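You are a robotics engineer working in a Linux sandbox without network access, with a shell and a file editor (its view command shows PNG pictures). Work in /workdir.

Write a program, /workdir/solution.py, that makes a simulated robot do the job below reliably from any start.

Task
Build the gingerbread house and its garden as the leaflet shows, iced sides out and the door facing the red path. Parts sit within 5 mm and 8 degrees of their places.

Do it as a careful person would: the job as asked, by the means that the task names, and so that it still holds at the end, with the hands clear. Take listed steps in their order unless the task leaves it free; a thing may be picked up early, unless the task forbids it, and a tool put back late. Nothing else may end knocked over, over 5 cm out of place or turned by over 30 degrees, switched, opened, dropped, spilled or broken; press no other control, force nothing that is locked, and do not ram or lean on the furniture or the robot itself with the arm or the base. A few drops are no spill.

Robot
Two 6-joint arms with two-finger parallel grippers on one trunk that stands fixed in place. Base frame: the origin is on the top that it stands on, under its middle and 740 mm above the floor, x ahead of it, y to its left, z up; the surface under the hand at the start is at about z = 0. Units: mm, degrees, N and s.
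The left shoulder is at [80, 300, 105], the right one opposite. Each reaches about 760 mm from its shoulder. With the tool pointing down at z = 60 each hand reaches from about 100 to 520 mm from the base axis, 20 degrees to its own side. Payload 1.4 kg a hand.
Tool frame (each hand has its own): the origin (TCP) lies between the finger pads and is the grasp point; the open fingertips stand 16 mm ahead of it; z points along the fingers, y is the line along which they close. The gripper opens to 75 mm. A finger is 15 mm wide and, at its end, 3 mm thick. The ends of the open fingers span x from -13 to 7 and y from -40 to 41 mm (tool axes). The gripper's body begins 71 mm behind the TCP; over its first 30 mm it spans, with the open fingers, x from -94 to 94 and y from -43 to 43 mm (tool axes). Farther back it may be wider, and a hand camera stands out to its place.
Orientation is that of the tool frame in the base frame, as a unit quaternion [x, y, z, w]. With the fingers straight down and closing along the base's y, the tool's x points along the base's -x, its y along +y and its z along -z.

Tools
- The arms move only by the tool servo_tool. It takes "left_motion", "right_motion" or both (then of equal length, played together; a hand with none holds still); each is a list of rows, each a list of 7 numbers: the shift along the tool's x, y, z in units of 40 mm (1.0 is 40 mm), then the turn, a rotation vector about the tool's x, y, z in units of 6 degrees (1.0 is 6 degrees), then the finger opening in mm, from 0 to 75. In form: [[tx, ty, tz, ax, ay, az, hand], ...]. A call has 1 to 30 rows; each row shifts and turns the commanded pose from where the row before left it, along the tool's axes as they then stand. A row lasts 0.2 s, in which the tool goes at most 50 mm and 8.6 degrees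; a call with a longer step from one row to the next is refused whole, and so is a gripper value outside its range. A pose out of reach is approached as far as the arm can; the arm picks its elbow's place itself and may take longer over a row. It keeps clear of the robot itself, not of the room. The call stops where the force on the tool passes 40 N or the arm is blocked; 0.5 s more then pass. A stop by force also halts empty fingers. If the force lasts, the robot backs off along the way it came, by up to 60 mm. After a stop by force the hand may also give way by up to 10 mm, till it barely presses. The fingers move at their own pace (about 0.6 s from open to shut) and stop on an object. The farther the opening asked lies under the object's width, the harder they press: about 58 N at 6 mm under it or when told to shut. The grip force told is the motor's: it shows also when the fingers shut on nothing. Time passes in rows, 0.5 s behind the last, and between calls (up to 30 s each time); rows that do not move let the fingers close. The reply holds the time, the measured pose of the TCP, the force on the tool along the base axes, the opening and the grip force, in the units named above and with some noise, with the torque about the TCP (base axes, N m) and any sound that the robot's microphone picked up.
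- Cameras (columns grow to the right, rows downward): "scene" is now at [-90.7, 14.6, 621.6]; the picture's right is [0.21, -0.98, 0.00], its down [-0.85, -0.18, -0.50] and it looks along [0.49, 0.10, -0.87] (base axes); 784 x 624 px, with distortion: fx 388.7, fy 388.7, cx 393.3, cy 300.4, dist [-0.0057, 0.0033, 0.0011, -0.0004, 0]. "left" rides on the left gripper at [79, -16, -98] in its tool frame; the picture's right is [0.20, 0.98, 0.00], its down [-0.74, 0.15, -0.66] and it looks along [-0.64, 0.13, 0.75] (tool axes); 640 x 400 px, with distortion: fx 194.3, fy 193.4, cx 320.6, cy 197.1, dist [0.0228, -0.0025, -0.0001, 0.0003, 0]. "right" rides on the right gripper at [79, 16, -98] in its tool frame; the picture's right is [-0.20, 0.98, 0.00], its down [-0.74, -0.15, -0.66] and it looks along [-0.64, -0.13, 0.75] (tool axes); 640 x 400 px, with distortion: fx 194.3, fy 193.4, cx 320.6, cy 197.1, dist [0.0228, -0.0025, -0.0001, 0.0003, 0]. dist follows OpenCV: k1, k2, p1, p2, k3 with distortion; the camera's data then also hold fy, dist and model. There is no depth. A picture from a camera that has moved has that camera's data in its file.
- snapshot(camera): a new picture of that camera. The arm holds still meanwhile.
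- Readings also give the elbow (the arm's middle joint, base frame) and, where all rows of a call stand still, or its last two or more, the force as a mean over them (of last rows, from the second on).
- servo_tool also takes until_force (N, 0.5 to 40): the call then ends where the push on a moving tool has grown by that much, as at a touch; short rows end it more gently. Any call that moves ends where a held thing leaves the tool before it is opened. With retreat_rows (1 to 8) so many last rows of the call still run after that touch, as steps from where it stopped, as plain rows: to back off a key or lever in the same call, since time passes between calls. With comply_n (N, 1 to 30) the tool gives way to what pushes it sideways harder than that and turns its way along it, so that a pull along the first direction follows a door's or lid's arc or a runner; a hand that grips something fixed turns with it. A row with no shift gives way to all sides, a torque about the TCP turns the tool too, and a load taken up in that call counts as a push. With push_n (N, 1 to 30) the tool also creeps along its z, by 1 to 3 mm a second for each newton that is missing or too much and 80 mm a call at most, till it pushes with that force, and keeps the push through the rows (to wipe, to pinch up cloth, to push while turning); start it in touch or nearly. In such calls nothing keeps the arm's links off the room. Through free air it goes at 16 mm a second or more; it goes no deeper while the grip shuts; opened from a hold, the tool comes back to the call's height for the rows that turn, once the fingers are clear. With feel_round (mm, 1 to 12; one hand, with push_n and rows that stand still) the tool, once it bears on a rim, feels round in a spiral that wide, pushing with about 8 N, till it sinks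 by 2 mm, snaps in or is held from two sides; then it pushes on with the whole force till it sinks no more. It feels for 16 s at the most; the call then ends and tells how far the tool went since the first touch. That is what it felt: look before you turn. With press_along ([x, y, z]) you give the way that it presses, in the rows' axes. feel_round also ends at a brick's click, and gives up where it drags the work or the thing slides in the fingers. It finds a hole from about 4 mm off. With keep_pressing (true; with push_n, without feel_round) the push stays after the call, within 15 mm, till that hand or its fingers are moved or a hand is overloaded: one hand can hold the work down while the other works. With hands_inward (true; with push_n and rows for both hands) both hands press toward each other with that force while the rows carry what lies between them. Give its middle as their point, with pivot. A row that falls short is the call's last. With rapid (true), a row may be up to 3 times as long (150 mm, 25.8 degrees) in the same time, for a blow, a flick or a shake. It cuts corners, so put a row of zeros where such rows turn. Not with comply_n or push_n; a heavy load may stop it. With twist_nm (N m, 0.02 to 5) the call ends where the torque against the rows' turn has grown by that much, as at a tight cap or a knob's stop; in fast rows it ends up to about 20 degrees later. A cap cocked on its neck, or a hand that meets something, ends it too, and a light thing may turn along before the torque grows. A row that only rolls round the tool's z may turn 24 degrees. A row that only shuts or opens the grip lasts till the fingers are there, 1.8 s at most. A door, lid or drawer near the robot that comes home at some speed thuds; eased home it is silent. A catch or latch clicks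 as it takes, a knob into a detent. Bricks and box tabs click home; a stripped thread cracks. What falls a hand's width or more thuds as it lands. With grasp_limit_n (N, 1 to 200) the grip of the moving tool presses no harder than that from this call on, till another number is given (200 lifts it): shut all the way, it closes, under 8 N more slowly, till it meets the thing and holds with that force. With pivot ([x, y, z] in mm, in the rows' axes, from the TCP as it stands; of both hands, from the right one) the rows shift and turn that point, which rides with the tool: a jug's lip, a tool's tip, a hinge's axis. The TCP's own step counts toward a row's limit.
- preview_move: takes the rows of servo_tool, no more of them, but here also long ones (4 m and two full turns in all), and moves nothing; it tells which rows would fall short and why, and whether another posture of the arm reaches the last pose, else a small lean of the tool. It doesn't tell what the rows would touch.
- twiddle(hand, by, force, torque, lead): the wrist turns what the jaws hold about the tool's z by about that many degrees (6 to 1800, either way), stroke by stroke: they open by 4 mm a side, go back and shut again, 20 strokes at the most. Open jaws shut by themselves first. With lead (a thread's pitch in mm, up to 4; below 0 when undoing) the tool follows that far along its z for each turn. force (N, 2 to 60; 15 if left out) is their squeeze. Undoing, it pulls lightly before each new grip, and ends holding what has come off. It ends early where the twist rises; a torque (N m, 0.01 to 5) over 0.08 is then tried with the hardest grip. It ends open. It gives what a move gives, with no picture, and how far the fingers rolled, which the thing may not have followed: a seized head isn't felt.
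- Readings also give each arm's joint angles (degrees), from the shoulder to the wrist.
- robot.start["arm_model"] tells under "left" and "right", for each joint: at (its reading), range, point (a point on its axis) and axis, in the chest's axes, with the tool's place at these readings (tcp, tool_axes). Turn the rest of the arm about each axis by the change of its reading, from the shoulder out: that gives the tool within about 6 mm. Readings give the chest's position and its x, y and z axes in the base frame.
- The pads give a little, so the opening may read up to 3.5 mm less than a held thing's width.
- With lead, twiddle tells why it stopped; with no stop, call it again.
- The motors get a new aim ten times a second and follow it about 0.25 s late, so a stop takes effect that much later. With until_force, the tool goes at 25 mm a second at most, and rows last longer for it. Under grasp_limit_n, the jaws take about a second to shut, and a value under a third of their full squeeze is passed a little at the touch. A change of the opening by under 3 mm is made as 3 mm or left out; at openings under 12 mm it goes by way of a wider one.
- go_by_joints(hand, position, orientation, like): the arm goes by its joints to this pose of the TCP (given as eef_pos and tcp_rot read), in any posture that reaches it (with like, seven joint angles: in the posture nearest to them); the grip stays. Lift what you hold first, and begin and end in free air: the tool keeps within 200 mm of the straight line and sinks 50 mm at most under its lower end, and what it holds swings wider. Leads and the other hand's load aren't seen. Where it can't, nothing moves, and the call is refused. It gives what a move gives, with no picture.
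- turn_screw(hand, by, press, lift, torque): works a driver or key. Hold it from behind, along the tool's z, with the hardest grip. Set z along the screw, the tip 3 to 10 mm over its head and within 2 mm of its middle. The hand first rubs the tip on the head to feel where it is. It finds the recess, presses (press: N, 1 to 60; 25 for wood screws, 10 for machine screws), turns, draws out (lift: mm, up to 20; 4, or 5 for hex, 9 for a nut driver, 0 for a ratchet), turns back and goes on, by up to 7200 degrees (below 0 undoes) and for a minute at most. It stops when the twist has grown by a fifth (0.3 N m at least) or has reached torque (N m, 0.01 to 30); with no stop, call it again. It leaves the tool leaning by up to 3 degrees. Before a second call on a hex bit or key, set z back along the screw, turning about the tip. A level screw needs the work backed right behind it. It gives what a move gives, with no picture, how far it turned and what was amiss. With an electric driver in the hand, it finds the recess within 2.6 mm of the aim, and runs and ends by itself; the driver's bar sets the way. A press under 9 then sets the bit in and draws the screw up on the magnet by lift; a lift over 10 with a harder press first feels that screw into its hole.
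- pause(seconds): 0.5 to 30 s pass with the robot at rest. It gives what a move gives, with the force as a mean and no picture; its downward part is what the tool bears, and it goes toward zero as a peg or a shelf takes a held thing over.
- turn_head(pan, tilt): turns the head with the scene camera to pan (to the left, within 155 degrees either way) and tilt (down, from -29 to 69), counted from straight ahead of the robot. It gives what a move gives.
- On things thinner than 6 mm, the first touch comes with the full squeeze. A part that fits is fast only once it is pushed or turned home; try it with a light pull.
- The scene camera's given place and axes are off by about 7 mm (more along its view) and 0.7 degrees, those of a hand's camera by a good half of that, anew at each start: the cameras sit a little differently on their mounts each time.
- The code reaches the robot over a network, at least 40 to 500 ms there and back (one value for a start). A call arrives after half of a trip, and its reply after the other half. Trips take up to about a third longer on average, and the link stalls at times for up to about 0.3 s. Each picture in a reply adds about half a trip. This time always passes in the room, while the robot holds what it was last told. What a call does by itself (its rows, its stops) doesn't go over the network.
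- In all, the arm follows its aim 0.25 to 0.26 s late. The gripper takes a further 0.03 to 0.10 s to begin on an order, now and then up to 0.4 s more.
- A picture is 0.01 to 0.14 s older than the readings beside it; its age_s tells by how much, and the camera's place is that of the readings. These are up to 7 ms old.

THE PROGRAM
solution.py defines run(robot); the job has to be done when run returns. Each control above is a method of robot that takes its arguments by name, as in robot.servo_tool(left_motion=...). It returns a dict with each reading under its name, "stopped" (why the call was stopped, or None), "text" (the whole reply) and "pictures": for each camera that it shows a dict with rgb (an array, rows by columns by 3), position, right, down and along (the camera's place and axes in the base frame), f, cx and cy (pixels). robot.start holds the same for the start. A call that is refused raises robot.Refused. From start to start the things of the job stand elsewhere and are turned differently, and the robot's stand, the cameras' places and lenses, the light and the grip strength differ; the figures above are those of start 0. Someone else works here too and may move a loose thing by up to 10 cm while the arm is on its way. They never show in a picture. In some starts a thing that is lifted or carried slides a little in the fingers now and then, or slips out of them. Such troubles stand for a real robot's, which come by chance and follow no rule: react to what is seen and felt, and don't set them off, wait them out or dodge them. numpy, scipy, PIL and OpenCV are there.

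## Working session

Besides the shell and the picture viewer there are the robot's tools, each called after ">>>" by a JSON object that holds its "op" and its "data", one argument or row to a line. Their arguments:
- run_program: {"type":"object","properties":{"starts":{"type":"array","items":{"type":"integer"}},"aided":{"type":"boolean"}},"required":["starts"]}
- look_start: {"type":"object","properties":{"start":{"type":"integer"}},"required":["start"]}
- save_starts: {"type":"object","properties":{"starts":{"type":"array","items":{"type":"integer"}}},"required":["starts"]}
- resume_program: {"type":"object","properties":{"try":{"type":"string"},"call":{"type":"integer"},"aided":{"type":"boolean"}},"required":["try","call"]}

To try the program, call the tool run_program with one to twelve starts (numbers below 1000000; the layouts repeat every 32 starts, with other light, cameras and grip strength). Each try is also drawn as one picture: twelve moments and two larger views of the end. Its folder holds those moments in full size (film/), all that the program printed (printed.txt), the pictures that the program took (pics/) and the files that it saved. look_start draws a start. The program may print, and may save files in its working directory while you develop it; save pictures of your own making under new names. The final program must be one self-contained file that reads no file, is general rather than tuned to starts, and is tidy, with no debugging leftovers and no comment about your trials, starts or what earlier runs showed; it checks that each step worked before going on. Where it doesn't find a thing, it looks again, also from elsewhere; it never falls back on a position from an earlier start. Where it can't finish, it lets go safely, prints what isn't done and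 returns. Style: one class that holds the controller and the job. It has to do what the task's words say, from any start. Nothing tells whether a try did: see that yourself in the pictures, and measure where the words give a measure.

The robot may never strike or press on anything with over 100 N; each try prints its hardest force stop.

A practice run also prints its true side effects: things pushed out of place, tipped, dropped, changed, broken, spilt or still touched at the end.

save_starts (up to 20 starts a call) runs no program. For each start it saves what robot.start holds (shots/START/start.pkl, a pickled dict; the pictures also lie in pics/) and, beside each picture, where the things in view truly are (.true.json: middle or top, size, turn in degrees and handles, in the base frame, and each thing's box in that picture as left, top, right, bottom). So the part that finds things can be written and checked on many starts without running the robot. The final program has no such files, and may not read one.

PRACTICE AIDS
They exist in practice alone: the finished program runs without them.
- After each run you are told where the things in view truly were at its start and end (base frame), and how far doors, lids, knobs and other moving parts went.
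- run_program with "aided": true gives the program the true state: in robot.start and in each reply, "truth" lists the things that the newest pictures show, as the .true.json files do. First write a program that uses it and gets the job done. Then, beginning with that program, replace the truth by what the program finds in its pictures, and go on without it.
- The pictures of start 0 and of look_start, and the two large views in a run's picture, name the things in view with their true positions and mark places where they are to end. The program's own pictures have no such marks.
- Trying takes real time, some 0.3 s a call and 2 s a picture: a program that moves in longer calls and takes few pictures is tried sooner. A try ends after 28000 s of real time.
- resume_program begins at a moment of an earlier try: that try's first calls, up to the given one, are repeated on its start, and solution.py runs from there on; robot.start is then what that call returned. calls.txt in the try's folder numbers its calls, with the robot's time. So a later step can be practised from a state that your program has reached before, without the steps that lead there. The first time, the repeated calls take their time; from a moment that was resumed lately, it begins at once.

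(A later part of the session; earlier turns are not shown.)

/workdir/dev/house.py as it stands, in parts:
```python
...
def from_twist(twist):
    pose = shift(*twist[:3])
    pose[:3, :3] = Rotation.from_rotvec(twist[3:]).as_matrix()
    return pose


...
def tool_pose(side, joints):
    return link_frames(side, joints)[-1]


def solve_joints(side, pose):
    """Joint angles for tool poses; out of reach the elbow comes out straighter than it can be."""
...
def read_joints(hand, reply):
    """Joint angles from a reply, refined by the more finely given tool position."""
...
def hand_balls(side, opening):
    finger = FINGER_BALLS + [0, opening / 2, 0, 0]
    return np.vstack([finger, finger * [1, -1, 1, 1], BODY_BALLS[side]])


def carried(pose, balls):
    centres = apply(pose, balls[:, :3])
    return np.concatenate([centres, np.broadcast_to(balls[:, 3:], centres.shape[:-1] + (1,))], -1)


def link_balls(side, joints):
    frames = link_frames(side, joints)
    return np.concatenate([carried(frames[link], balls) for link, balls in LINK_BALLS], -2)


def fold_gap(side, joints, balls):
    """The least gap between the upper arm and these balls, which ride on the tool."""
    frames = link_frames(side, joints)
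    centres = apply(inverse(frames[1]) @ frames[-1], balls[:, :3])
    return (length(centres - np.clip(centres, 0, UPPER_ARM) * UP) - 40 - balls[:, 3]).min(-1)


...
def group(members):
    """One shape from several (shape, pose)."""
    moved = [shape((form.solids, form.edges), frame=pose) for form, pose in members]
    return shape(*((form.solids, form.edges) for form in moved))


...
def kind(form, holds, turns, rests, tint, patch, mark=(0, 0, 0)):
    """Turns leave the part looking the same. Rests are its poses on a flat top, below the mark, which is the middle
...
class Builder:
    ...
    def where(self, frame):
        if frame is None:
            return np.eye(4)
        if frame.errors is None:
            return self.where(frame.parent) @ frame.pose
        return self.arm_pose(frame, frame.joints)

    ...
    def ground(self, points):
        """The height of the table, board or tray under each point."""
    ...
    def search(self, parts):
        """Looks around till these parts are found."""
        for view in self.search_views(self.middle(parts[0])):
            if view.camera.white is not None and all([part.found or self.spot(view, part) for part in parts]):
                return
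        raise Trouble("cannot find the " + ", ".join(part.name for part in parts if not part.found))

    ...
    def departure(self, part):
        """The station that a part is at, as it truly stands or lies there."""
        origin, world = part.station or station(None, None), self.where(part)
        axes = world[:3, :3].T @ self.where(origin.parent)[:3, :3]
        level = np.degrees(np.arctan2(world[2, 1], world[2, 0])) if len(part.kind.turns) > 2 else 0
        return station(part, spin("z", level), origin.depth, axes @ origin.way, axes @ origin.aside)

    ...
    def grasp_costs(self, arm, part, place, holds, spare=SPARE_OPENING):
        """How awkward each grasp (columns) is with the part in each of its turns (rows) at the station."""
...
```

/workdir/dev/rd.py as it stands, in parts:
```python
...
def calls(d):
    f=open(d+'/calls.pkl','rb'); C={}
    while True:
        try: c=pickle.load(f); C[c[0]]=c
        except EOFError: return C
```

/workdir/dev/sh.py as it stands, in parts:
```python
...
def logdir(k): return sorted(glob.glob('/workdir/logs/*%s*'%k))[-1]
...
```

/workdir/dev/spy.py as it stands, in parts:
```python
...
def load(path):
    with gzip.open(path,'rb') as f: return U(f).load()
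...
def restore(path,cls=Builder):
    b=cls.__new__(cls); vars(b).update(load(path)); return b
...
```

```bash
cd /workdir; cat src/8_plan.py src/9_job.py
```

```text
    # ------------------------------------------------------------ choosing grasps and stations

    def at_station(self, place, height=0.0):
        """A part's pose at the station, or that far along the way out of it."""
        offset = place.way * height + place.aside * max(0.0, height - place.depth - 2)
        for seat, point in place.anchors:
            moved = apply(seat.part.pose, np.array(point, float)) - apply(seat.pose, np.array(point, float))
            offset = offset + moved[0] * [1, 1, 0] / len(place.anchors)
        return self.where(place.parent) @ shift(*offset) @ place.pose

    def departure(self, part):
        """The station that a part is at, as it truly stands or lies there."""
        origin, world = part.station or station(None, None), self.where(part)
        axes = world[:3, :3].T @ self.where(origin.parent)[:3, :3]
        level = np.degrees(np.arctan2(world[2, 1], world[2, 0])) if len(part.kind.turns) > 2 else 0
        return station(part, spin("z", level), origin.depth, axes @ origin.way, axes @ origin.aside)

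    def withdrawn(self, arm, part, place, tools):
        """Where the open hand comes from and goes to, for these tool poses on the part at the station: with the
        fingertips clear of the part, and tilted between its jaws as far as the joints need it."""
        pose = self.at_station(place)
        way = self.where(place.parent)[:3, :3] @ place.way
        rise = (apply(pose, part.shape.hull) @ way).max() - tools[..., :3, 3] @ way + 28
        options = np.array([shift(*np.multiply.outer(way, rise)) @ tools @ spin("y", tilt) for tilt in (0, 12, -12, 25, -25)])
        rooms = np.minimum(self.room(arm, options), 9)
        return np.take_along_axis(options, rooms.argmax(0)[None, ..., None, None], 0)[0]

    def room(self, arm, tools):
        return joint_room(solve_joints(arm.side, tools) - self.joint_error(arm, JOINT_MIDDLE))

    def grasp_costs(self, arm, part, place, holds, spare=SPARE_OPENING):
        """How awkward each grasp (columns) is with the part in each of its turns (rows) at the station."""
        holds_at = part.kind.turns[:, None] @ np.array([grasp.pose for grasp in holds])
        tools = self.at_station(place) @ holds_at
        usable = (tools[..., 2, 2] < -0.3) & (np.abs(tools[..., 2, 1]) < (0.8 if place.depth else 0.35))
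        usable[usable] = self.room(arm, tools[usable]) > LEAST_ROOM
        tools, widths = tools[usable], np.broadcast_to([grasp.width for grasp in holds], usable.shape)[usable]
        stages = np.array([tools, self.at_station(place, place.depth + HOVER) @ holds_at[usable],
                           self.withdrawn(arm, part, place, tools)])
        room = self.room(arm, stages).min(0)
        gaps = np.where(room > LEAST_ROOM, 8.0, 0)
        itself = [(part.shape, self.at_station(place))]
        for width, (stage, also) in itertools.product(np.unique(widths), zip(stages, (itself, [], []))):
            hand = hand_balls(arm.side, min(width + spare, 75))
            hand[:, 3] += 0.03 * length(hand[:, :3] - 16 * UP)
            chosen = (gaps > 0.5) & (widths == width)
            if chosen.any():
                joints = solve_joints(arm.side, stage[chosen])
                balls = np.concatenate([carried(stage[chosen], hand), link_balls(arm.side, joints)[:, 7:]], 1)
                gaps[chosen] = np.min([gaps[chosen], fold_gap(arm.side, joints, hand) - 4,
                                       self.clearance(balls, self.obstacles(part) + also, most=8.0)], 0)
        reach = length(tools[:, :2, 3] - [60, 300 * arm.side])
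        awkward = 10 / np.maximum(gaps, 0.1) + 14 / np.maximum(room - 1, 0.1) + (reach / 520) ** 4 + 2 * (1 + tools[:, 2, 2])
        costs = np.full(usable.shape, np.inf)
        costs[usable] = np.where(gaps > 0.5, awkward, np.inf)
        return costs + [grasp.cost for grasp in holds]

    def resting_places(self, part, count, rests):
        """Free places on the table or a tray where the part can be laid down in one of these poses."""
        hull, board = part.shape.hull[::3], self.where(self.board)
        spots = np.c_[self.random.uniform(90, 420, 1500), self.random.uniform(-330, 480, 1500), np.zeros(1500)]
        spots[:, 2] = self.ground(spots)
        rests = np.array(rests)[self.random.integers(len(rests), size=1500)]
        poses = shift(*spots.T) @ spin("z", self.random.uniform(0, 360, 1500)) @ rests
        points = apply(poses, hull)
        wider = points + 10 * unit((points - spots[:, None]) * [1, 1, 0])
        good = (self.ground(wider) == spots[:, 2:]).all(1) & (spots[:, 2] != board[2, 3])
        good &= spots[:, 1] < self.where(self.trays["rack"])[1, 3] + 130
        poses, points = poses[good], points[good]
        balls = np.concatenate([points, np.zeros(points.shape[:2] + (1,))], -1)
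        gaps = self.clearance(balls, self.obstacles(part, *self.tops), table=False)
        chosen = np.flatnonzero(gaps > 14)[:count]
        return [station(None, poses[k], toll=6 + 60 / gaps[k] + 2 * (poses[k, 2, 3] > TRAY_TOP)) for k in chosen]

    def lodgings(self, part, seat):
        """Other empty seats that the part can stand in for a while."""
        forms = LODGINGS.get(part.name, (part.name,))
        seats = [other for other in self.seats if other is not seat and other.form in forms and not other.part
                 and all(carrier.part for carrier, _ in other.anchors)]
        turns = FLIPS if len(part.kind.turns) == 1 else FLIPS[:1]
        return [Record(**{**vars(other), "pose": other.pose @ turn, "toll": 9.0}) for other in seats for turn in turns]

    def plan(self, part, seat, direct=True):
        """The arm, grasp and stations for the next move of the part toward its seat, with as few regrasps as will do.
        The stations come with the cost that is still to go from there."""
        holds, arms = part.kind.grasps, list(self.arms.values())

        def costs_at(place):
            return np.concatenate([self.grasp_costs(arm, part, place, holds) for arm in arms], 1)

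        origin = self.departure(part)
        taking = costs_at(origin)
        taking += self.random.exponential(4 * part.setbacks + 1e-6, taking.shape)
        places, costs = [seat], [costs_at(seat).min(0)]
        if not direct or (taking.min(0) + costs[0]).min() > 17:
            standing = part.name != "roof" and len(part.kind.turns) <= 2
            places += self.lodgings(part, seat) if standing else self.resting_places(part, 50, part.kind.rests)
            costs += [costs_at(place).min(0) for place in places[1:]]
        costs, to_go = np.array(costs), np.r_[0, np.full(len(places) - 1, np.inf)]
        for _ in range(3):
            holding = (costs + to_go[:, None]).min(0)
            to_go[1:] = (costs[1:] + holding).min(1) + [place.toll for place in places[1:]]
        if not direct:
            to_go = np.r_[np.inf, np.minimum(to_go[1:], 99)]
        totals = taking + (costs + to_go[:, None]).min(0)
        if not np.isfinite(totals.min()):
            raise Trouble(f"no way to take the {part.name} to its place")
        turn, choice = np.unravel_index(np.argmin(totals), totals.shape)
        self.attach(part, part.parent, origin.pose @ part.kind.turns[turn])
        order = np.argsort(np.minimum(costs[:, choice], 1e3) + to_go)[:8]
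        return arms[choice // len(holds)], holds[choice % len(holds)], [(places[k], to_go[k]) for k in order], totals.min()

    # ------------------------------------------------------------ handling a part

    def stray(self, part):
        """Notes that a part is not where it belongs, and has to be looked for."""
        self.attach(part, None)
        if part.station:
            part.station.part = None
        part.found, part.station, part.slack, part.looks = False, None, ASTRAY, 0

    def lose(self, arm):
        part, arm.held, arm.opening, arm.trust = arm.held, None, 30.0, 0.0
        self.stray(part)
        raise Trouble(f"the {part.name} slipped out of the {arm.name} hand")

    def grip(self, arm, opening):
        arm.opening = opening
        self.play(arm, np.array([arm.command]), grasp_limit_n=GRIP_FORCE)

    def pick(self, arm, part, grasp):
        """Takes the part and lifts it clear."""
        place = self.departure(part)
        place.pose = np.eye(4)
        self.make_room(arm)
        arm.opening = min(grasp.width + SPARE_OPENING, 75)
        self.travel(arm, self.aim(arm, self.withdrawn(arm, part, place, self.where(part) @ grasp.pose)), settle=True)
        if self.look(arm.camera, part) is False:
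            self.confirm(arm, part) if part.parent else self.inspect(part)
            raise Trouble(f"the {part.name} has to be approached anew")
        self.glide(arm, self.where(part) @ grasp.pose, free=False)
        self.look(arm.camera, part)
        if mismatch(self.where(arm), self.where(part) @ grasp.pose)[0] > 0.9:
            self.glide(arm, self.where(part) @ grasp.pose, free=False)
        start = self.arm_pose(arm, arm.command)
        back = self.withdrawn(arm, part, place, start)
        free, high = (self.at_station(place, place.depth + h) @ inverse(self.where(part)) @ start for h in (3, HOVER))
        self.grip(arm, 0.0)
        if not -4.5 < arm.width - grasp.width < 2.5:
            self.grip(arm, min(grasp.width + SPARE_OPENING, 75))
            self.glide(arm, back)
            part.looks = 0
            raise Trouble(f"the fingers missed the {part.name}")
        self.take(arm, part, grasp)
        if place.aside.any():
            self.glide(arm, free, step=4, free=False)
        self.glide(arm, high, step=4)

    def take(self, arm, part, grasp):
        """Notes that the part is in the jaws, which have centred it."""
        if part.parent:
            self.loosen(part.parent, ON_TABLE)
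        if part.station:
            part.station.part, part.station = None, None
        arm.held, arm.trust = part, 0.0
        self.attach(part, arm.jaws)
        self.loosen(part, turned(spread((0.25, 1.5, 0.25), (2, 0.4, 2)), shift(0, 0, -8) @ part.pose))
        part.slack = turned(9 * IN_JAWS, shift(0, 0, -8) @ part.pose)
        across = part.pose[1, :3]
        slopes = np.c_[np.tile(across, (len(grasp.pinch), 1)), np.cross(grasp.pinch, across)]
        self.constrain(part, arm.jaws, slopes, apply(part.pose, grasp.pinch)[:, 1], 0.08)

    def tool_for(self, arm, pose):
        """The tool's pose that gives the held part this one."""
        return pose @ inverse(arm.jaws.pose @ arm.held.pose)

    def height_over(self, part, place):
        way = self.where(place.parent)[:3, :3] @ place.way
        return (self.where(part)[:3, 3] - self.at_station(place)[:3, 3]) @ way

    def choose_station(self, arm, part, options):
        """Takes from the options the best station for the part as it truly sits in the jaws, and renames its axes
        to suit. None if there is no such station."""
        hold = [Record(pose=inverse(arm.jaws.pose @ part.pose), width=arm.width, cost=0)]
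        costs = np.array([self.grasp_costs(arm, part, place, hold, 12)[:, 0] + to_go for place, to_go in options])
        if not np.isfinite(costs).any():
            return None
        choice, turn = np.unravel_index(np.argmin(costs), costs.shape)
        part.slack = turned(part.slack, inverse(part.kind.turns[turn]))
        self.attach(part, arm.jaws, inverse(part.kind.turns[turn]))
        return options.pop(choice)[0]

    def carriers(self, place):
        return [place.parent] + [seat.part for seat, _ in place.anchors]

    def watch(self, arm, *others):
        """Updates the held part, which may have slid far in the fingers, and these other things."""
        view, part = self.take_view(arm.camera), arm.held
        seen = [self.observe(view, thing) for thing in others if thing]
        if self.observe(view, part) is False:
            result = self.fit(view, part, 9 * part.slack)
            if result and result.quality > SEEN_WELL + 0.08:
                self.accept(view, part, result)
        return seen

    def second_opinion(self, arm, place):
        """Looks at the held part with the other hand, from the side that tells most."""
        other = self.other(arm)
        if self.face(other, arm.held):
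            self.look(other.camera, *self.carriers(place), arm.held)
            self.park(other)

    def line_up(self, arm, part, place, height):
        """Brings the held part to that height over the station, correcting by pictures."""
        sights = []
        for attempt in range(4):
            sights += self.watch(arm, *self.carriers(place))[:1]
            if sights == [False, False]:
                raise Trouble("the board is not where it was")
            if attempt and length(self.miss(part, place)) < 0.5 + 0.25 * attempt:
                break
            self.glide(arm, self.tool_for(arm, self.at_station(place, height)))

    def miss(self, part, place):
        """How far the part is to the side of its way into the station."""
        way = self.where(place.parent)[:3, :3] @ place.way
        return np.cross(self.where(part)[:3, 3] - self.at_station(place, self.height_over(part, place))[:3, 3], way)

    def insert(self, arm, part, place):
        """Brings the held part home at the station, trying a little to each side where it does not go in."""
        def press(height, nudge, step):
            self.glide(arm, self.tool_for(arm, self.at_station(place, height) @ shift(*nudge, 0)), step, free=False)
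            return self.height_over(part, place)

        self.travel(arm, self.aim(arm, self.tool_for(arm, self.at_station(place, place.depth + HOVER))), settle=True)
        for attempt, nudge in enumerate(NUDGES if place.depth else NUDGES[:2]):
            if attempt in (1, 5) and place.depth:
                self.loosen(part, part.slack / 4)
                self.second_opinion(arm, place)
            self.line_up(arm, part, place, place.depth + 5)
            if place.aside.any() or any(nudge):
                press(place.depth + 2, nudge, 3)
            entered = not place.depth or press(place.depth - 8, nudge, 1.8) < place.depth - 2.2
            if entered and press(-0.5, (0, 0), 2 + place.depth / 20) < (3.5 if place.depth else 6):
                return
            if place.parent:
                self.loosen(place.parent, ON_TABLE / 4)
            self.glide(arm, self.tool_for(arm, self.at_station(place, place.depth + 5)), 4)
        self.glide(arm, self.tool_for(arm, self.at_station(place, place.depth + HOVER)))
        raise Trouble(f"the {part.name} does not go in")

    def release(self, arm, part, place):
        """Lets go of the part, draws back and checks that it stays."""
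        back = self.withdrawn(arm, part, place, self.arm_pose(arm, arm.command))
        self.watch(arm, place.parent)
        self.attach(part, place.parent)
        self.loosen(part, IN_SLOT if place.parent else ASTRAY / 2)
        arm.held, arm.trust, part.station, place.part, part.looks, part.slack = None, 0.0, place, part, 0, ASTRAY
        self.grip(arm, min(arm.width + 14, 75))
        self.glide(arm, back)
        if place.parent:
            self.confirm(arm, part)

    def sits_well(self, part):
        """Whether the part is estimated to be at its station."""
        pose, target = self.where(part), self.at_station(part.station)
        offset = length(self.middle(part) - apply(target, (part.shape.low + part.shape.high) / 2)[0])
        return offset < 4.2 and (part.kind.turns[:, 2, 2] * (pose[:3, 2] @ target[:3, 2])).max() > np.cos(8 * DEGREE)

    def confirm(self, arm, part):
        """Checks by pictures, if need be from other sides, that the part stands at its station."""
        for attempt in range(3):
            if attempt and not self.face(arm, part):
                break
            seen = self.look(arm.camera, part.parent, part)
            if seen and self.sits_well(part):
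                return
        if seen is not None:
            self.stray(part)
            part.found = seen
            raise Trouble(f"the {part.name} does not sit in its place")

    def put_down(self, arm, part, options):
        """Sets the held part down at the best station that works; failing all, anywhere as it is held."""
        for _ in range(6):
            place = self.choose_station(arm, part, options)
            if place is None:
                held = self.where(part) * [1, 1, 1, 0] + shift(0, 0, 0) * [0, 0, 0, 1]
                rests = [shift(0, 0, -apply(held, part.shape.hull)[:, 2].min()) @ held]
                options = [(place, toll) for rests, toll in ((part.kind.rests, 0), (rests, 50))
                           for place in self.resting_places(part, 30, rests)]
                continue
            try:
                self.insert(arm, part, place)
            except Trouble as trouble:
                if not arm.held:
                    raise
                self.report(trouble)
                part.setbacks += 1
                self.review()
            else:
                return self.release(arm, part, place)
        raise Trouble(f"cannot put the {part.name} down")

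    def move_part(self, part, seat, direct=True):
        """One pick and place that brings the part to its seat, or nearer to it."""
        if part.parent is None:
            self.inspect(part)
        origin = part.station or station(None, self.where(part))
        arm, grasp, options, _ = self.plan(part, seat, direct)
        self.pick(arm, part, grasp)
        self.watch(arm)
        self.put_down(arm, part, options + [(origin, 200)])

    # ------------------------------------------------------------ the job

    def report(self, trouble):
        print("Trying again:", trouble)

    def is_placed(self, part):
        return any(seat.part is part for seat in self.seats)

    def over_board(self, part):
        local = apply(inverse(self.where(self.board)) @ self.where(part), part.shape.hull)
        return part.found and (np.abs(local[:, :2]) < self.board.shape.high[:2] - 5).all(1).any()

    def next_move(self, seat):
        """The move that is due for this seat: clearing the board comes first."""
        spare = [part for part in self.parts if part.name == seat.form and not self.is_placed(part)]
        part = max(spare, key=lambda part: (-part.setbacks // 3, part.parent is self.board or self.over_board(part),
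                                            self.middle(part)[1]))
        for other in self.loose_parts():
            if other is not part and other.setbacks < 4 and (self.over_board(other) or not other.found):
                goal = [goal for goal in self.seats if goal.form == other.name][-1]
                return other, station(self.board, goal.pose, goal.depth, goal.way), False
        return part, seat, True

    def fill(self, seat):
        """Works on a seat till its part is in it."""
        for _ in range(14):
            if seat.part or not all(self.carriers(seat)):
                break
            self.review()
            part, goal, direct = self.next_move(seat)
            try:
                if part.found:
                    self.move_part(part, goal, direct)
                else:
                    self.search([part])
            except Trouble as trouble:
                self.report(trouble)
                part.setbacks += 1
                if any(arm.held for arm in self.arms.values()):
                    raise
                if part.setbacks > 8:
                    break

    def build(self):
        self.survey()
        for seat in self.seats:
            self.fill(seat)
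        for arm in self.arms.values():
            self.park(arm)


def run(robot):
    Builder(robot).build()
```

```bash
cd /workdir/dev; cat spy.py lg.sh ev.sh sh.py rd.py ed.py; cat t7.py par.sh
```

```text
"""Dev wrapper: logs calls, pictures and filter states."""
import os, sys, time, pickle, io, json, traceback, gzip
sys.path.insert(0,'/workdir/dev')
import house
from house import *
np.set_printoptions(precision=1,suppress=True,linewidth=200)
SHARED={}
for n,s in SHAPES.items(): SHARED['S'+n]=s
for n,k in KINDS.items(): SHARED['K'+n]=k
IDS={id(v):k for k,v in SHARED.items()}
class P(pickle.Pickler):
    def persistent_id(s,o): return IDS.get(id(o))
class U(pickle.Unpickler):
    def persistent_load(s,k): return SHARED[k]
def dump(o,path):
    with gzip.open(path,'wb',compresslevel=1) as f: P(f).dump(o)
def load(path):
    with gzip.open(path,'rb') as f: return U(f).load()
def state(b): return {k:v for k,v in vars(b).items() if k not in('robot','dir','log')}
def restore(path,cls=Builder):
    b=cls.__new__(cls); vars(b).update(load(path)); return b
class Spy:
    def __init__(s,robot,d): s.r=robot; s.n=0; s.d=d; s.start=robot.start; s.Refused=robot.Refused; s.t=robot.start.get('t',0); s.truth=None; s.f=open(d+'/calls.pkl','wb'); s.last=None
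    def __getattr__(s,name):
        f=getattr(s.r,name)
        def call(**k):
            r=f(**k); s.n+=1; s.t=r.get('t',s.t); s.truth=r.get('truth') or s.truth
            if name!='snapshot': s.last=r
            pickle.dump((s.n,name,k,{a:v for a,v in r.items() if a not in('pictures',)}),s.f); s.f.flush()
            if name=='snapshot': dump(r['pictures'][k['camera']],'%s/p%04d.gz'%(s.d,s.n))
            if 'sound' in r.get('text','') or 'thud' in r.get('text','') or 'crack' in r.get('text',''): print(s.n,'TEXT',[l for l in r['text'].split('\n') if 'sound' in l or 'thud' in l or 'crack' in l])
            return r
        return call
def tw(T):
    t=to_twist(T); return np.r_[t[:3],t[3:]/DEGREE]
class Dev(Builder):
    def say(s,*a):
        line=' '.join(map(str,('%d t%.0f'%(s.robot.n,s.robot.t),)+a)); s.log.write(line+'\n'); s.log.flush()
    def note(s,*a):
        s.log.write(' '.join(map(str,('   %d'%s.robot.n,)+a))+'\n'); s.log.flush()
    def take_view(s,camera):
        dump(state(s),'%s/s%04d.gz'%(s.dir,s.robot.n+1)); return super().take_view(camera)
    def observe(s,view,thing):
        a=s.where(thing); c=s.where(view.camera); s._q=[]; r=super().observe(view,thing)
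        d=tw(inverse(inverse(c)@a)@inverse(s.where(view.camera))@s.where(thing))
        s.note('see',view.camera.name,thing.name,r,s._q,'d',d,'sd',np.sqrt(np.diag(s.doubt(thing,view.camera)))/np.r_[1,1,1,[DEGREE]*3]); return r
    def fit(s,view,thing,slack=0.0):
        r=super().fit(view,thing,slack)
        if r and hasattr(s,'_q') and len(s._q)<3: s._q.append('n%d q%.2f e%.0f b%.1f'%(len(r.edges),r.quality,r.evidence,r.bias))
        return r
    def play(s,arm,path,**k):
        try: return super().play(arm,path,**k)
        finally:
            r=s.robot.last; e=tool_pose(arm.side,arm.joints)[:3,3]-tool_pose(arm.side,arm.command)[:3,3]
            s.note('play',sys._getframe(1).f_code.co_name,sys._getframe(2).f_code.co_name,arm.name,len(path),'at',s.where(arm)[:3,3],'lag',e,'F',np.array(r[arm.name+'_force']),'w',arm.width,r['stopped'] or '')
    def plan(s,part,seat,*a,**k):
        t=time.time(); r=super().plan(part,seat,*a,**k); s.say('plan',part.name,r[0].name,'cost %.1f'%r[3],'%.1fs'%(time.time()-t)); return r
    def move_part(s,part,*a,**k):
        dump(state(s),'%s/m%04d.gz'%(s.dir,s.robot.n)); s.say('MOVE',part.name,s.middle(part))
        return super().move_part(part,*a,**k)
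    def report(s,e): s.say('TROUBLE',e)
    def has_gone(s,v,p):
        r=super().has_gone(v,p)
        if r: s.say('gone',p.name,s.middle(p))
        return r
    def scan(s,v,t,*a,**k):
        r=super().scan(v,t,*a,**k)
        if r: s.note('found',t.name,v.camera.name,s.middle(t))
        return r
    def height_over(s,part,place):
        h=super().height_over(part,place)
        if sys._getframe(1).f_code.co_name=='miss': return h
        s.note('height %.1f of %.1f'%(h,place.depth),tw(inverse(s.at_station(place))@s.where(part))); return h
    def release(s,arm,part,place):
        s.note('release',part.name,getattr(place,'name','table'),'err',tw(inverse(s.at_station(place))@s.where(part))); super().release(arm,part,place)
        s.say('PUT',part.name,'>',getattr(place,'name','table'),tw(inverse(s.at_station(place))@s.where(part)))
def go(robot,resume=None,cls=Dev,job=None):
    d='/workdir/logs/%s_%d'%(time.strftime('%d%H%M%S'),os.getpid()); os.makedirs(d); print('LOG',d); t0=time.time()
    spy=Spy(robot,d)
    if resume: b=restore(resume,cls); b.robot=spy; spy.n=int(resume[-7:-3])
    else: b=cls(spy)
    b.dir=d; b.log=open(d+'/log.txt','w')
    try: (job or (lambda b: b.build()))(b)
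    except Exception: print(traceback.format_exc()[-300:]); b.log.write(traceback.format_exc())
    print('EMPTY',[x.name for x in b.seats if not x.part],'real %.0f'%(time.time()-t0))
    dump(state(b),d+'/end.gz'); b.say('END real %.0f cpu %.0f'%(time.time()-t0,time.process_time()))
#!/bin/bash
# lg.sh logdir from to : compact log
d=$(ls -d /workdir/logs/*$1* | tail -1)
awk -v a=$2 -v b=$3 '$1+0>=a && $1+0<=b' $d/log.txt | grep -v " jaws True" | sed -E 's/ +/ /g; s/ sd \[.*//; s/ play//; s/\[ /[/g; s/ \]/]/g' | tr -d "'" | cut -c1-140
#!/bin/bash
# ev.sh logid [from to]: events
d=$(ls -d /workdir/logs/*$1* | tail -1)
grep -E "^[0-9]" $d/log.txt | awk -v a=${2:-0} -v b=${3:-99999} '$1+0>=a && $1+0<=b' | grep -vE " MOVE | plan " | sed -E 's/ t[0-9]+//; s/ +/ /g; s/\[ /[/g; s/ \]/]/g; s/TROUBLE (the )?/!/; s/PUT .* > /+/' | ( [ -z "$V" ] && sed -E 's/^([0-9]+ \+.*) \[.*/\1/' || cat ) | awk '{n=$1; $1=""; if($0==p){c++} else {if(c)printf "x%d",c+1; printf "; %s%s",n,$0; c=0}; p=$0} END{if(c)printf "x%d",c+1; print ""}'
# sh.py logid calls... : pictures with the model overlaid (after-fit state if available)
from rd import *
import glob
from lib import sheet
def logdir(k): return sorted(glob.glob('/workdir/logs/*%s*'%k))[-1]
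def viewat(d,n,after=False):
    b=restore('%s/s%04d.gz'%(d,n)); pic=load('%s/p%04d.gz'%(d,n))
    class R:
        def snapshot(s,camera): return {'pictures':{camera:pic}}
    b.robot=R(); name=calls(d)[n][2]['camera']; v=b.take_view(b.scene if name=='scene' else b.arms[name].camera)
    return b,v,pic
def overlay(b,v,pic,things,s=2,crop=None,pts=True):
    im=cv2.resize(np.asarray(pic['rgb'],np.uint8),None,fx=s,fy=s,interpolation=cv2.INTER_CUBIC)
    for t in things if pts else ():
        pose=inverse(b.where(v.camera))@b.where(t); e=b.edges_in_sight(v,t)(pose)
        for p in project(v,apply(pose,e['point'])):
            x,y=np.round((p+.5)*s-.5).astype(int); im[max(y-1,0):y+1,max(x-1,0):x+1]=(0,255,0) if t is not b.board else (0,160,255)
    if crop: x0,y0,x1,y1=crop; im=im[int(y0*s):int(y1*s),int(x0*s):int(x1*s)]
    return im if v.camera is b.scene else im[::-1,::-1]
def grid(ims,cols,path='/tmp/v.png'):
    h=max(i.shape[0] for i in ims); w=max(i.shape[1] for i in ims); G=np.zeros((h*((len(ims)-1)//cols+1),w*cols,3),np.uint8)
    for k,i in enumerate(ims): G[k//cols*h:k//cols*h+i.shape[0],k%cols*w:k%cols*w+i.shape[1]]=i
    cv2.imwrite(path,G[...,::-1])
if __name__=='__main__':
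    d=logdir(sys.argv[1]); ims=[]; opt={a.split('=')[0]:eval(a.split('=')[1]) for a in sys.argv[2:] if '=' in a}
    for n in [int(a) for a in sys.argv[2:] if '=' not in a]:
        b,v,pic=viewat(d,n)
        if opt.get('fit',1):
            for t in [b.board]+[a.held for a in b.arms.values() if a.held]: b.observe(v,t)
        im=np.ascontiguousarray(overlay(b,v,pic,b.known(),opt.get('s',2),opt.get('crop',(200,80,440,260)),opt.get('pts',1))); cv2.putText(im,str(n),(4,16),0,.55,(255,255,0),2); ims.append(im)
    grid(ims,opt.get('cols',2))
from spy import *
def calls(d):
    f=open(d+'/calls.pkl','rb'); C={}
    while True:
        try: c=pickle.load(f); C[c[0]]=c
        except EOFError: return C
import os; os.chdir('/workdir')
def sub(p,a,b,cnt=1):
    s=open(p).read(); assert a in s,(p,a); open(p,'w').write(s.replace(a,b) if cnt==0 else s.replace(a,b,cnt))
def between(p,a,b,new):
    s=open(p).read(); i=s.index(a); j=s.index(b,i) if b else len(s); open(p,'w').write(s[:i]+new+s[j:])
G,SH,V,PA,F,FI,M,PL,J=['src/%s.py'%n for n in '1_geometry 2_shapes 3_vision 4_parts 5_filter 6_find 7_motion 8_plan 9_job'.split()]
import mk; mk.build()
from viz import *
import json,sys,traceback
L=pickle.load(open('layouts.pkl','rb'))
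class Fake:
    def __init__(s,st): s.start=st; s.rows=0; s.calls=0
class Sim(Builder):
    def play(s,arm,path,**k):
        P=tool_pose(arm.side,np.vstack([arm.command,path])); S=inverse(P[:-1])@P[1:]
        assert length(S[:,:3,3]).max()<50 and Rotation.from_matrix(S[:,:3,:3]).magnitude().max()<8.6*DEGREE,(length(S[:,:3,3]).max(),Rotation.from_matrix(S[:,:3,:3]).magnitude().max()/DEGREE)
        arm.parked=False; arm.command=arm.joints=path[-1]; s.robot.rows+=len(path); s.robot.calls+=1
        arm.width=arm.opening or s.gw
    def route(s,arm,goal):
        s.dbg=(arm.command.round(),goal.round(),s.arm_clearance(arm,np.array([arm.command,goal])),arm.held and arm.held.name); r=super().route(arm,goal); s.dbg=''; return r
    def look(s,*a): return True
    def inspect(s,p): pass
    def review(s): pass
    def watch(s,*a): return [True]
    def report(s,e): s.line+='\n  !%s %s\n'%(e,getattr(s,'dbg','')); s.dbg=''; s.nerr+=1
    def plan(s,part,seat,direct=True):
        t=time.time(); r=super().plan(part,seat,direct); s.gw=r[1].width; s.info=(r[0].name[0],r[3],time.time()-t); return r
    def take(s,arm,part,g):
        s.t0=np.degrees(np.arccos(-s.where(arm)[2,2]*.99999)); super().take(arm,part,g)
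    def release(s,arm,part,place):
        s.line+='%s:%s%.0f(%.0f>%.0f)%s '%(part.name.replace(' ','')[:7],*s.info[:2],s.t0,np.degrees(np.arccos(-s.where(arm)[2,2]*.99999)),'' if any(place is x for x in s.seats) else '~'+getattr(place,'name','T')[:7]); s.pt+=s.info[2]
        super().release(arm,part,place)
def make(s):
    st=pickle.load(open(f'../shots/{s}/start.pkl','rb')); b=Sim(Fake(st)); T=L[s]; b.line=''; b.pt=0; b.nerr=0
    def flat(W,z): return shift(W[0,3],W[1,3],z)@spin('z',to_twist(W)[5]/DEGREE)
    for t,(n,W,f) in zip(b.tops,T): b.reset(t,None,flat(W,18 if n=='board' else 16),ON_TABLE); t.found=True
    for p in b.parts: p.found=p.parent is not None
    b.surroundings=[(SHAPES[form],b.where(b.trays['tray'])@pose) for form,pose in SURROUNDINGS.items()]
    for (n,W,f),p in zip(T[-5:],b.parts[-5:]):
        if not f: W=b.resting_places(p,1,p.kind.rests)[0].pose
        H=apply(W,p.shape.hull); W=shift(0,0,-(H[:,2]-b.ground(H)).min())@W
        b.reset(p,None,W,ON_TABLE); p.found=True
    for a in b.arms.values(): b.glide(a,shift(-15,0,45)@b.where(a)@spin('y',-15))
    return b
if __name__=='__main__':
  for s in map(int,sys.argv[1:]):
    b=make(s); t0=time.time()
    for seat in b.seats:
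        try: b.fill(seat)
        except Trouble as e:
            b.line+='\n  !!%s: %s %s\n'%(seat.name,e,getattr(b,'dbg',''))
            p=[p for p in b.parts if p.name==seat.form and not b.is_placed(p)][0]
            for a in b.arms.values(): p=a.held or p; a.held=None; a.command=a.joints=PARK*[a.side,1,1,1,1,1]
            b.reset(p,b.board,seat.pose,IN_SLOT); seat.part=p; p.station=seat
    print(s,b.line,'\n  rows',b.robot.rows,'calls',b.robot.calls,'time %.0f plan %.0f'%(time.time()-t0,b.pt),flush=True)
#!/bin/bash
# par.sh script "args1" "args2"
export OMP_NUM_THREADS=1 OPENBLAS_NUM_THREADS=1
cd /workdir/dev; (python $1 $2 > a.txt 2>&1 &  sleep 1; python $1 $3 > b.txt 2>&1; wait); cat a.txt b.txt
```

```bash
cd /workdir/dev; for l in 4872 4892; do echo == $l; ./ev.sh $l | cut -c1-150 | head -90; done
```

```text
== 4872
; 60 !left arm stopped: a pose was out of reach; 74 +table; 99 +back gable; 125 +left wall; 144 +right wall; 165 +front gable; 186 +back gable; 211 +f
== 4892
; 51 !roof is not where it was seenx4; 161 +front gable; 186 +left wall; 209 +right wall; 210 gone roof [237.6 -96.8 21.1]; 235 +front gable; 276 +bac
```

```bash
cd /workdir/dev; for l in 4872 4892 4896 4886; do echo == $l; ./ev.sh $l ; done
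```

```text
== 4872
; 60 !left arm stopped: a pose was out of reach; 74 +table; 99 +back gable; 125 +left wall; 144 +right wall; 165 +front gable; 186 +back gable; 211 +front gable; 219 !no way to take the orange lollipop to its placex9; 250 !no way to take the red lollipop to its placex6; 267 !right arm stopped: a pose was out of reach; 270 !no way to take the red lollipop to its placex2; 298 +table; 360 +green gumdrop; 394 +purple gumdrop; 423 +yellow gumdrop; 478 +left roof panel; 483 !right arm stopped: a pose was out of reach; 489 !right arm stopped: stopped in row 10 (right hand): the arm was blocked; the commanded pose is now the measured one; 533 !roof does not sit in its place; 584 !cannot find the roofx5; 817 +left lower tree half; 852 +right lower tree half; 859 !left arm cannot reach that far; 880 +right upper tree half; 902 +left upper tree half; 925 +right upper tree half; 949 +table; 975 +left fence; 982 !fence has to be approached anewx3; 1016 +right fence; 1045 !man does not sit in its place; 1053 !man is not where it was seenx7; 1097 END real 2979 cpu 250
== 4892
; 51 !roof is not where it was seenx4; 161 +front gable; 186 +left wall; 209 +right wall; 210 gone roof [237.6 -96.8 21.1]; 235 +front gable; 276 +back gable; 341 +front gable; 350 !right arm stopped: a pose was out of reachx3; 378 +orange lollipop; 385 !no way to take the red lollipop to its placex9; 432 +green gumdrop; 456 +purple gumdrop; 483 +table; 494 !left arm stopped: a pose was out of reach; 514 +table; 547 +yellow gumdrop; 577 +left roof panel; 647 !roof does not sit in its place; 650 !roof is not where it was seenx2; 709 !cannot find the roof; 744 !roof is not where it was seen; 765 +left lower tree half; 784 +right lower tree half; 805 +left upper tree half; 825 +right upper tree half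; 850 +left fence; 859 !fence has to be approached anewx4; 928 !left arm stopped: a pose was out of reach; 930 !right arm stopped: a pose was out of reachx3; 935 !no clear way for the right arm; 936 !cannot put the fence down; 936 END real 2758 cpu 261
== 4896
; 101 +front gable; 126 +left wall; 145 +right wall; 184 +front gable; 207 +back gable; 235 +front gable; 243 !no way to take the orange lollipop to its placex9; 274 !no way to take the red lollipop to its placex9; 322 +green gumdrop; 341 +purple gumdrop; 372 +yellow gumdrop; 406 !roof does not sit in its place; 432 !roof is not where it was seenx2; 485 !cannot find the roofx2; 646 !roof does not sit in its place; 696 !cannot find the roof; 732 !roof is not where it was seen; 783 !cannot find the roofx8; 1150 !board is not where it was; 1162 +table; 1176 !board is not where it was; 1192 +table; 1206 !board is not where it was; 1222 +table; 1236 !board is not where it was; 1253 +table; 1266 !board is not where it was; 1280 +table; 1294 !board is not where it was; 1308 +table; 1322 !board is not where it was; 1336 +table; 1350 !board is not where it was; 1362 +table; 1376 !board is not where it was; 1393 +table; 1407 !board is not where it was; 1421 +table; 1435 !board is not where it was; 1452 +table; 1466 !board is not where it was; 1478 +table; 1491 !board is not where it was; 1505 +table; 1518 !board is not where it was; 1534 +table; 1558 +right lower tree half; 1571 !board is not where it was; 1582 +table; 1595 !board is not where it was; 1626 +table; 1655 +right upper tree half; 1669 !board is not where it was; 1681 +table; 1695 !board is not where it was; 1707 +table; 1721 !board is not where it was; 1735 +table; 1749 !board is not where it was; 1765 +table; 1778 !board is not where it was; 1794 +table; 1808 !board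 is not where it was; 1809 gone red lollipop [481.6 -640.4 6.4]; 1824 +table; 1838 !board is not where it was; 1839 gone orange lollipop [630.5 -542. 8.5]; 1852 +table; 1866 !board is not where it was; 1880 +table; 1894 !board is not where it was; 1908 +table; 1922 !board is not where it was; 1934 +table; 1948 !board is not where it was; 1960 +table; 1973 !board is not where it was; 1989 +table; 2003 !board is not where it was; 2020 +table; 2034 !board is not where it was; 2046 +table; 2060 !board is not where it wasx2; 2079 +table; 2093 !board is not where it wasx2; 2099 gone red lollipop [477.7 -632. 13.6]; 2109 !left arm stopped: a pose was out of reach; 2110 !no clear way for the right armx2; 2112 !cannot put the fence down; 2112 END real 6261 cpu 650
== 4886
; 71 +table; 125 +back gable; 150 +left wall; 173 +right wall; 198 +back gable; 224 +front gable; 252 +table; 282 +orange lollipop; 306 +table; 307 gone roof [134.5 107.8 11.2]; 313 !no way to take the red lollipop to its placex9; 374 +green gumdrop; 400 +purple gumdrop; 436 +yellow gumdrop; 534 !roof does not go in; 549 +table; 672 !roof does not go in; 673 !cannot put the roof down; 673 END real 2030 cpu 183
```

```bash
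cd /workdir/dev; cat > /tmp/a.py <<'E'
from sh import *
import re
for k in ('4872','4892','4896','4886'):
    C=calls(logdir(k))
    for n,c in C.items():
        t=c[3].get('text','')
        if 'out of reach' in t or c[3].get('stopped'):
            rows=[v for a,v in c[2].items() if 'motion' in a]
            print(k,n,len(rows[0]) if rows else '',t.split('\n')[0][:330])
E
cp /tmp/a.py a_.py; python a_.py
```

```text
4872 60 10 t: 136.4
4872 267 23 t: 658.9
4872 483 19 t: 1179.9
4872 489 25 t: 1192.5
4892 350 24 t: 741.4
4892 352 19 t: 743.2
4892 354 7 t: 745.0
4892 494 10 t: 1089.8
4892 928 25 t: 2036.4
4892 930 30 t: 2040.3
4892 932 30 t: 2042.9
4892 934 30 t: 2047.4
4896 2109 22 t: 4924.4
```

```bash
cd /workdir/dev; cat > a_.py <<'E'
from sh import *
import re
for k in ('4872','4892','4896','4886'):
    C=calls(logdir(k))
    for n,c in C.items():
        t=c[3].get('text','')
        if 'out of reach' in t or c[3].get('stopped'):
            rows=[v for a,v in c[2].items() if 'motion' in a]
            h=[a for a in c[2] if 'motion' in a][0][:-7]
            L=[l for l in t.split('\n') if 'reach' in l or 'stopped' in l]
            print(k,n,h,len(rows[0]) if rows else '',[l[:420] for l in L], read_joints(h,C[n-1][3]) if h+'_joint angles' in C[n-1][3] else '', read_joints(h,c[3]))
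E
python a_.py
```

```text
4872 60 left 10 ["left hand out of reach, approached as far as the arm can: row 2 (row 2: the arm would meet the robot's body; short by 5.0 mm and 5.0 degrees)"]  [-85.7  17.5 103.7  62.9   1.5  94.3]
4872 267 right 23 ["right hand out of reach, approached as far as the arm can: row 9 (row 9: the arm would meet the robot's body; short by 4.0 mm and 4.0 degrees)"]  [ 53.8 -25.8 135.   58.3  15.7  -5.3]
4872 483 right 19 ["right hand out of reach, approached as far as the arm can: row 11 (row 11: the arm would meet the robot's body; short by 2.0 mm and 5.0 degrees)"]  [ 72.8 -41.5 137.6  52.2  -5.2 -16.6]
4872 489 right 25 ['stopped in row 10 (right hand): the arm was blocked; the commanded pose is now the measured one']  [ 93.7 -12.9 129.6  73.6  24.2  19.1]
4892 350 right 24 ["right hand out of reach, approached as far as the arm can: row 7 (row 7: the arm would meet the robot's body; short by 3.0 mm and 4.0 degrees)"]  [108.9 -13.6 129.7  67.5  18.  -12.7]
4892 352 right 19 ["right hand out of reach, approached as far as the arm can: row 1 (row 1: the arm would meet the robot's body; short by 2.0 mm and 4.0 degrees)"]  [108.6 -13.5 129.5  67.9  17.9 -11.9]
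4892 354 right 7 ["right hand out of reach, approached as far as the arm can: row 1 (row 1: the arm would meet the robot's body; short by 8.0 mm and 6.0 degrees)"]  [108.6 -13.5 129.5  67.9  17.9 -11.9]
4892 494 left 10 ["left hand out of reach, approached as far as the arm can: row 4 (row 4: the arm would meet the robot's body; short by 3.0 mm and 3.0 degrees)"] [-93.8 -15.1 143.8  62.7 -40.1  68.7] [-96.9 -10.2 148.   56.2 -43.   72.1]
4892 928 left 25 ['left hand out of reach, approached as far as the arm can: row 25 (row 25: the arm would meet the other arm; short by 3.0 mm and 1.0 degrees)'] [ 50.1 -19.7 100.4  69.4  -0.2  -0.2] [-63.6  10.3  86.5  44.3   7.4  75.5]
4892 930 right 30 ['right hand out of reach, approached as far as the arm can: row 1 (row 1: the arm would meet the other arm; short by 9.0 mm and 1.0 degrees)']  [ 53.4 -33.5 157.7  19.2  46.7  45.7]
4892 932 right 30 ['right hand out of reach, approached as far as the arm can: row 1 (row 1: the arm would meet the other arm; short by 8.0 mm and 1.0 degrees)']  [ 53.4 -33.5 157.7  19.2  46.7  45.7]
4892 934 right 30 ['right hand out of reach, approached as far as the arm can: row 1 (row 1: the arm would meet the other arm; short by 9.0 mm and 1.0 degrees)']  [ 53.4 -33.5 157.7  19.2  46.7  45.7]
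4896 2109 left 22 ['left hand out of reach, approached as far as the arm can: row 21 (row 21: the arm would meet the other arm; short by 9.0 mm and 1.0 degrees)'] [ 49.7 -19.8 100.4  69.6   0.5  -0.3] [-71.1  17.9  80.7  36.5 -22.2 -48. ]
```

```bash
cd /workdir/dev; cat > a_.py <<'E'
from sh import *
import re
for k in ('4872','4892','4896','4886'):
    C=calls(logdir(k)); last={}
    for n,c in C.items():
        t=c[3].get('text','')
        if 'out of reach' in t or c[3].get('stopped'):
            h=[a for a in c[2] if 'motion' in a][0][:-7]; rows=np.array(c[2][h+'_motion']); s=SIDES[h]
            m=re.search(r'row (\d+)',[l for l in t.split('\n') if 'reach' in l or 'stopped' in l][0]); r=int(m.group(1))
            T=tool_pose(s,last[h])
            for row in rows[:r]: T=T@from_twist(row[:6]*ROW_UNITS)
            q=solve_joints(s,T); hb=carried(T,hand_balls(s,rows[0,6])); lb=link_balls(s,q)[4:]
            o='left' if h=='right' else 'right'; qo=last[o]
            def gap(A,B): D=cdist(A[:,:3],B[:,:3])-A[:,3:]-B[:,3]; i,j=np.unravel_index(D.argmin(),D.shape); return '%.0f@%s'%(D.min(),A[i,:3].round())
            ob=np.vstack([link_balls(-s,qo),carried(tool_pose(-s,qo),hand_balls(-s,30))])
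            print(k,n,h,q.round(),'tcp',T[:3,3].round(),'pole',gap(hb,POLE_BALLS),gap(lb,POLE_BALLS),'base',gap(hb,BASE_BALLS),'fold %.0f'%fold_gap(s,q,hand_balls(s,30)),'other',gap(np.vstack([hb,lb]),ob))
        for h in SIDES:
            if h+'_joint angles' in c[3]: last[h]=read_joints(h,c[3])
E
python a_.py; python - <<'E'
import pickle
st=pickle.load(open('/workdir/shots/0/start.pkl','rb'))
print(st.keys()); print(st['arm_model'].keys())
E
```

```text
4872 60 left [-88.  16. 108.  57.  -3.  91.] tcp [124. -21.  33.] pole 15@[34.  5. 95.] 43@[ 72. -26. 197.] base 166@[ 35. -53.  93.] fold 196 other 143@[ 72. -28. 271.]
4872 267 right [ 49. -28. 135.  59.  11.  -5.] tcp [ 196. -201.   86.] pole 193@[ 160. -147.  138.] 208@[ 169. -176.  254.] base 17@[  96. -260.  162.] fold -2 other 360@[ 163. -183.  289.]
4872 483 right [ 73. -45. 139.  53.  -7. -23.] tcp [ 112. -126.  113.] pole 93@[  48. -101.  197.] 166@[  96. -184.  274.] base 9@[  98. -259.  151.] fold -0 other 311@[ 67. -94. 211.]
4872 489 right [ 87.  -8. 126.  65.  15.   1.] tcp [ 110. -131.   71.] pole 58@[ 61. -38. 133.] 68@[ 71. -77. 230.] base 50@[  57. -209.  173.] fold 21 other 229@[ 71. -73. 304.]
4892 350 right [105. -11. 129.  67.  16. -12.] tcp [  71. -138.   76.] pole 35@[  0. -67. 137.] 40@[   5. -100.  230.] base 47@[  61. -225.  184.] fold 11 other 247@[  3. -95. 304.]
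4892 352 right [106. -14. 129.  67.  17. -10.] tcp [  72. -142.   81.] pole 40@[  1. -72. 143.] 47@[   3. -108.  235.] base 44@[  58. -232.  186.] fold 7 other 255@[   2. -104.  309.]
4892 354 right [105. -12. 128.  68.  18.  -9.] tcp [  77. -140.   83.] pole 38@[ -4. -74. 125.] 43@[   5. -102.  235.] base 48@[  58. -229.  188.] fold 9 other 249@[  4. -97. 309.]
4892 494 left [-98. -12. 150.  54. -44.  70.] tcp [187. 156.  64.] pole 87@[ 75. 108.  58.] 78@[ 36. 129. 221.] base 41@[ 90. 175.  49.] fold 59 other 301@[ 36. 129. 221.]
4892 928 left [-63.  11.  86.  43.   8.  77.] tcp [ 288. -109.  198.] pole 215@[184. -84. 258.] 197@[155. 112. 402.] base 225@[211. -98. 233.] fold 225 other 42@[ 273. -109.  180.]
4892 930 right [ 56. -32. 155.  24.  48.  50.] tcp [ 261. -185.   54.] pole 126@[ 129. -142.   42.] 176@[ 148. -169.  183.] base 52@[ 127. -154.   42.] fold 84 other 39@[ 250. -148.  170.]
4892 932 right [ 56. -32. 155.  24.  48.  50.] tcp [ 261. -184.   54.] pole 126@[ 129. -142.   43.] 176@[ 148. -169.  183.] base 53@[ 127. -154.   42.] fold 84 other 39@[ 250. -148.  171.]
4892 934 right [ 56. -32. 155.  24.  48.  50.] tcp [ 261. -184.   55.] pole 126@[ 129. -142.   43.] 176@[ 148. -169.  184.] base 53@[ 127. -154.   43.] fold 85 other 39@[ 250. -148.  171.]
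4896 2109 left [-72.  19.  79.  36. -23. -49.] tcp [ 249. -176.  189.] pole 157@[ 121. -127.  203.] 160@[137.  62. 388.] base 136@[ 117. -137.  208.] fold 232 other 21@[ 261. -173.  288.]
dict_keys(['stopped', 'text', 't', 'left_eef_pos', 'left_tcp_rot', 'left_force', 'left_wrist_torque', 'left_gripper_width', 'left_grip_force', 'left_joint angles', 'left_elbow', 'right_eef_pos', 'right_tcp_rot', 'right_force', 'right_wrist_torque', 'right_gripper_width', 'right_grip_force', 'right_joint angles', 'right_elbow', 'chest position', 'chest axes', 'head pan, tilt', 'pictures', 'arm_model'])
dict_keys(['left', 'right'])
```

```bash
cd /workdir/dev; ./lg.sh 4872 211 224; cat > a_.py <<'E'
from sh import *
for k,n in (('4872',220),('4872',251),('4892',386),('4896',244),('4896',275),('4886',314)):
    d=logdir(k); f=sorted(glob.glob(d+'/m*.gz')); f=[x for x in f if int(x[-7:-3])>=n][0]
    b=restore(f); C=calls(d)
    print(k,f[-8:])
    for p in b.parts:
        if 'lolli' in p.name and p.parent is None:
            W=b.where(p); print('  ',p.name,W[:3,3],'axis',W[:3,2].round(2).tolist(),'ground',b.ground(W[None,:3,3]),p.found,p.looks)
            o=b.departure(p)
            for a in b.arms.values():
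                c=b.grasp_costs(a,p,o,p.kind.grasps); s=[s for s in b.seats if s.form==p.name][0]; c2=b.grasp_costs(a,p,s,p.kind.grasps)
                print('     ',a.name,'take',np.isfinite(c).any(0).sum(),'%.1f'%c.min(),'seat',np.isfinite(c2).any(0).sum(),'%.1f'%c2.min(),'both %.1f'%(c.min(0)+c2.min(0)).min())
E
python a_.py
```

```text
 211 see left board True [n178 q0.82 e75 b-0.1, n178 q0.83 e76 b-0.1] d [-0.7 -0.3 -0.1 -0. 0. -0.1]
 211 see left front gable True [n122 q0.62 e25 b0.1, n83 q0.61 e15 b-0.1] d [0.3 0.1 0. -0.2 -0. 0.1]
211 t503 PUT front gable > front gable [0.7 0.5 -0.1 -0.1 0. -0.1]
212 t503 MOVE orange lollipop [337.7 -287.7 17.1]
 213 travel park left 20 at [211.9 498.2 229.2] lag [2.1 -1.4 -3.] F [1.7 1.2 2.] w 19.5 
 214 travel face right 13 at [386.5 -284.3 95.4] lag [1.4 0.3 5.1] F [0.5 -1. 1.8] w 75.0 
 215 found orange lollipop right [344.5 -289.4 8.4]
 216 travel face right 6 at [340.6 -266.7 107.7] lag [2.7 -0.7 2.3] F [2.9 0.5 2.] w 75.0 
 217 see right orange lollipop True [n99 q0.87 e46 b-0.2, n101 q0.87 e48 b-0.1] d [0.9 0.2 -1. 1.2 -3.5 -0.4]
 218 travel face right 8 at [407.7 -269.6 94.5] lag [0.1 -1. 1.9] F [-4.6 -0.9 -2.3] w 75.0 
 219 see right orange lollipop True [n103 q0.86 e45 b0.1, n92 q0.90 e45 b0.2] d [1.3 -1.1 -0.7 1.3 -1.1 1.2]
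219 t521 TROUBLE no way to take the orange lollipop to its place
220 t521 MOVE orange lollipop [344.7 -289. 4.6]
 221 travel face right 5 at [368.8 -270.9 80.6] lag [5.7 -0.9 -0.5] F [5.5 -0.6 1.3] w 75.0 
 222 see right orange lollipop True [n91 q0.86 e41 b0.2, n90 q0.88 e43 b0.2] d [-0.4 -1.4 -1.4 0.3 0.1 -0.1]
222 t528 TROUBLE no way to take the orange lollipop to its place
223 t528 MOVE orange lollipop [344.7 -288.9 4.9]
 224 travel face right 8 at [324.6 -247.5 98.3] lag [3.6 0.9 2.1] F [2.6 -0.4 2.7] w 75.0 
4872 m0220.gz
   red lollipop [ 177.8 -149.6   15.2] axis [-0.32, -0.9, 0.29] ground [0.] True 0
      left take 31 3.8 seat 57 1.9 both 28.5
      right take 37 3.5 seat 1 8.7 both 20.0
   orange lollipop [ 344.4 -310.7    8. ] axis [-0.01, -0.99, 0.15] ground [0.] True 3
      left take 0 inf seat 59 2.1 both inf
      right take 0 inf seat 0 inf both inf
4872 m0251.gz
   red lollipop [ 185.5 -156.1    5.5] axis [-0.26, -0.96, 0.13] ground [0.] True 3
      left take 0 inf seat 57 1.9 both inf
      right take 0 inf seat 1 8.7 both inf
   orange lollipop [ 345.8 -311.3    8.4] axis [-0.02, -0.99, 0.16] ground [0.] True 11
      left take 0 inf seat 59 2.1 both inf
      right take 0 inf seat 0 inf both inf
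4892 m0386.gz
   red lollipop [ 371.7 -654.1    7.2] axis [0.98, -0.11, 0.14] ground [0.] True 3
      left take 0 inf seat 62 2.4 both inf
      right take 0 inf seat 51 2.2 both inf
4896 m0244.gz
   red lollipop [ 494.4 -620.2   14.5] axis [0.84, 0.54, -0.02] ground [0.] True 0
      left take 0 inf seat 61 2.3 both inf
      right take 7 7.0 seat 51 2.1 both inf
   orange lollipop [ 649.9 -548.2    8. ] axis [0.91, -0.4, 0.15] ground [0.] True 3
      left take 0 inf seat 56 2.5 both inf
      right take 0 inf seat 51 2.4 both inf
4896 m0275.gz
   red lollipop [ 497.4 -622.9    9. ] axis [0.7, 0.7, 0.14] ground [0.] True 3
      left take 0 inf seat 61 2.3 both inf
      right take 0 inf seat 51 2.1 both inf
   orange lollipop [ 649.8 -548.4    8.2] axis [0.91, -0.39, 0.15] ground [0.] True 11
      left take 0 inf seat 56 2.5 both inf
      right take 0 inf seat 51 2.4 both inf
4886 m0314.gz
   red lollipop [ 118.3 -148.8    6.7] axis [-0.99, 0.05, 0.12] ground [0.] True 3
      left take 0 inf seat 62 1.9 both inf
      right take 0 inf seat 4 5.7 both inf
```

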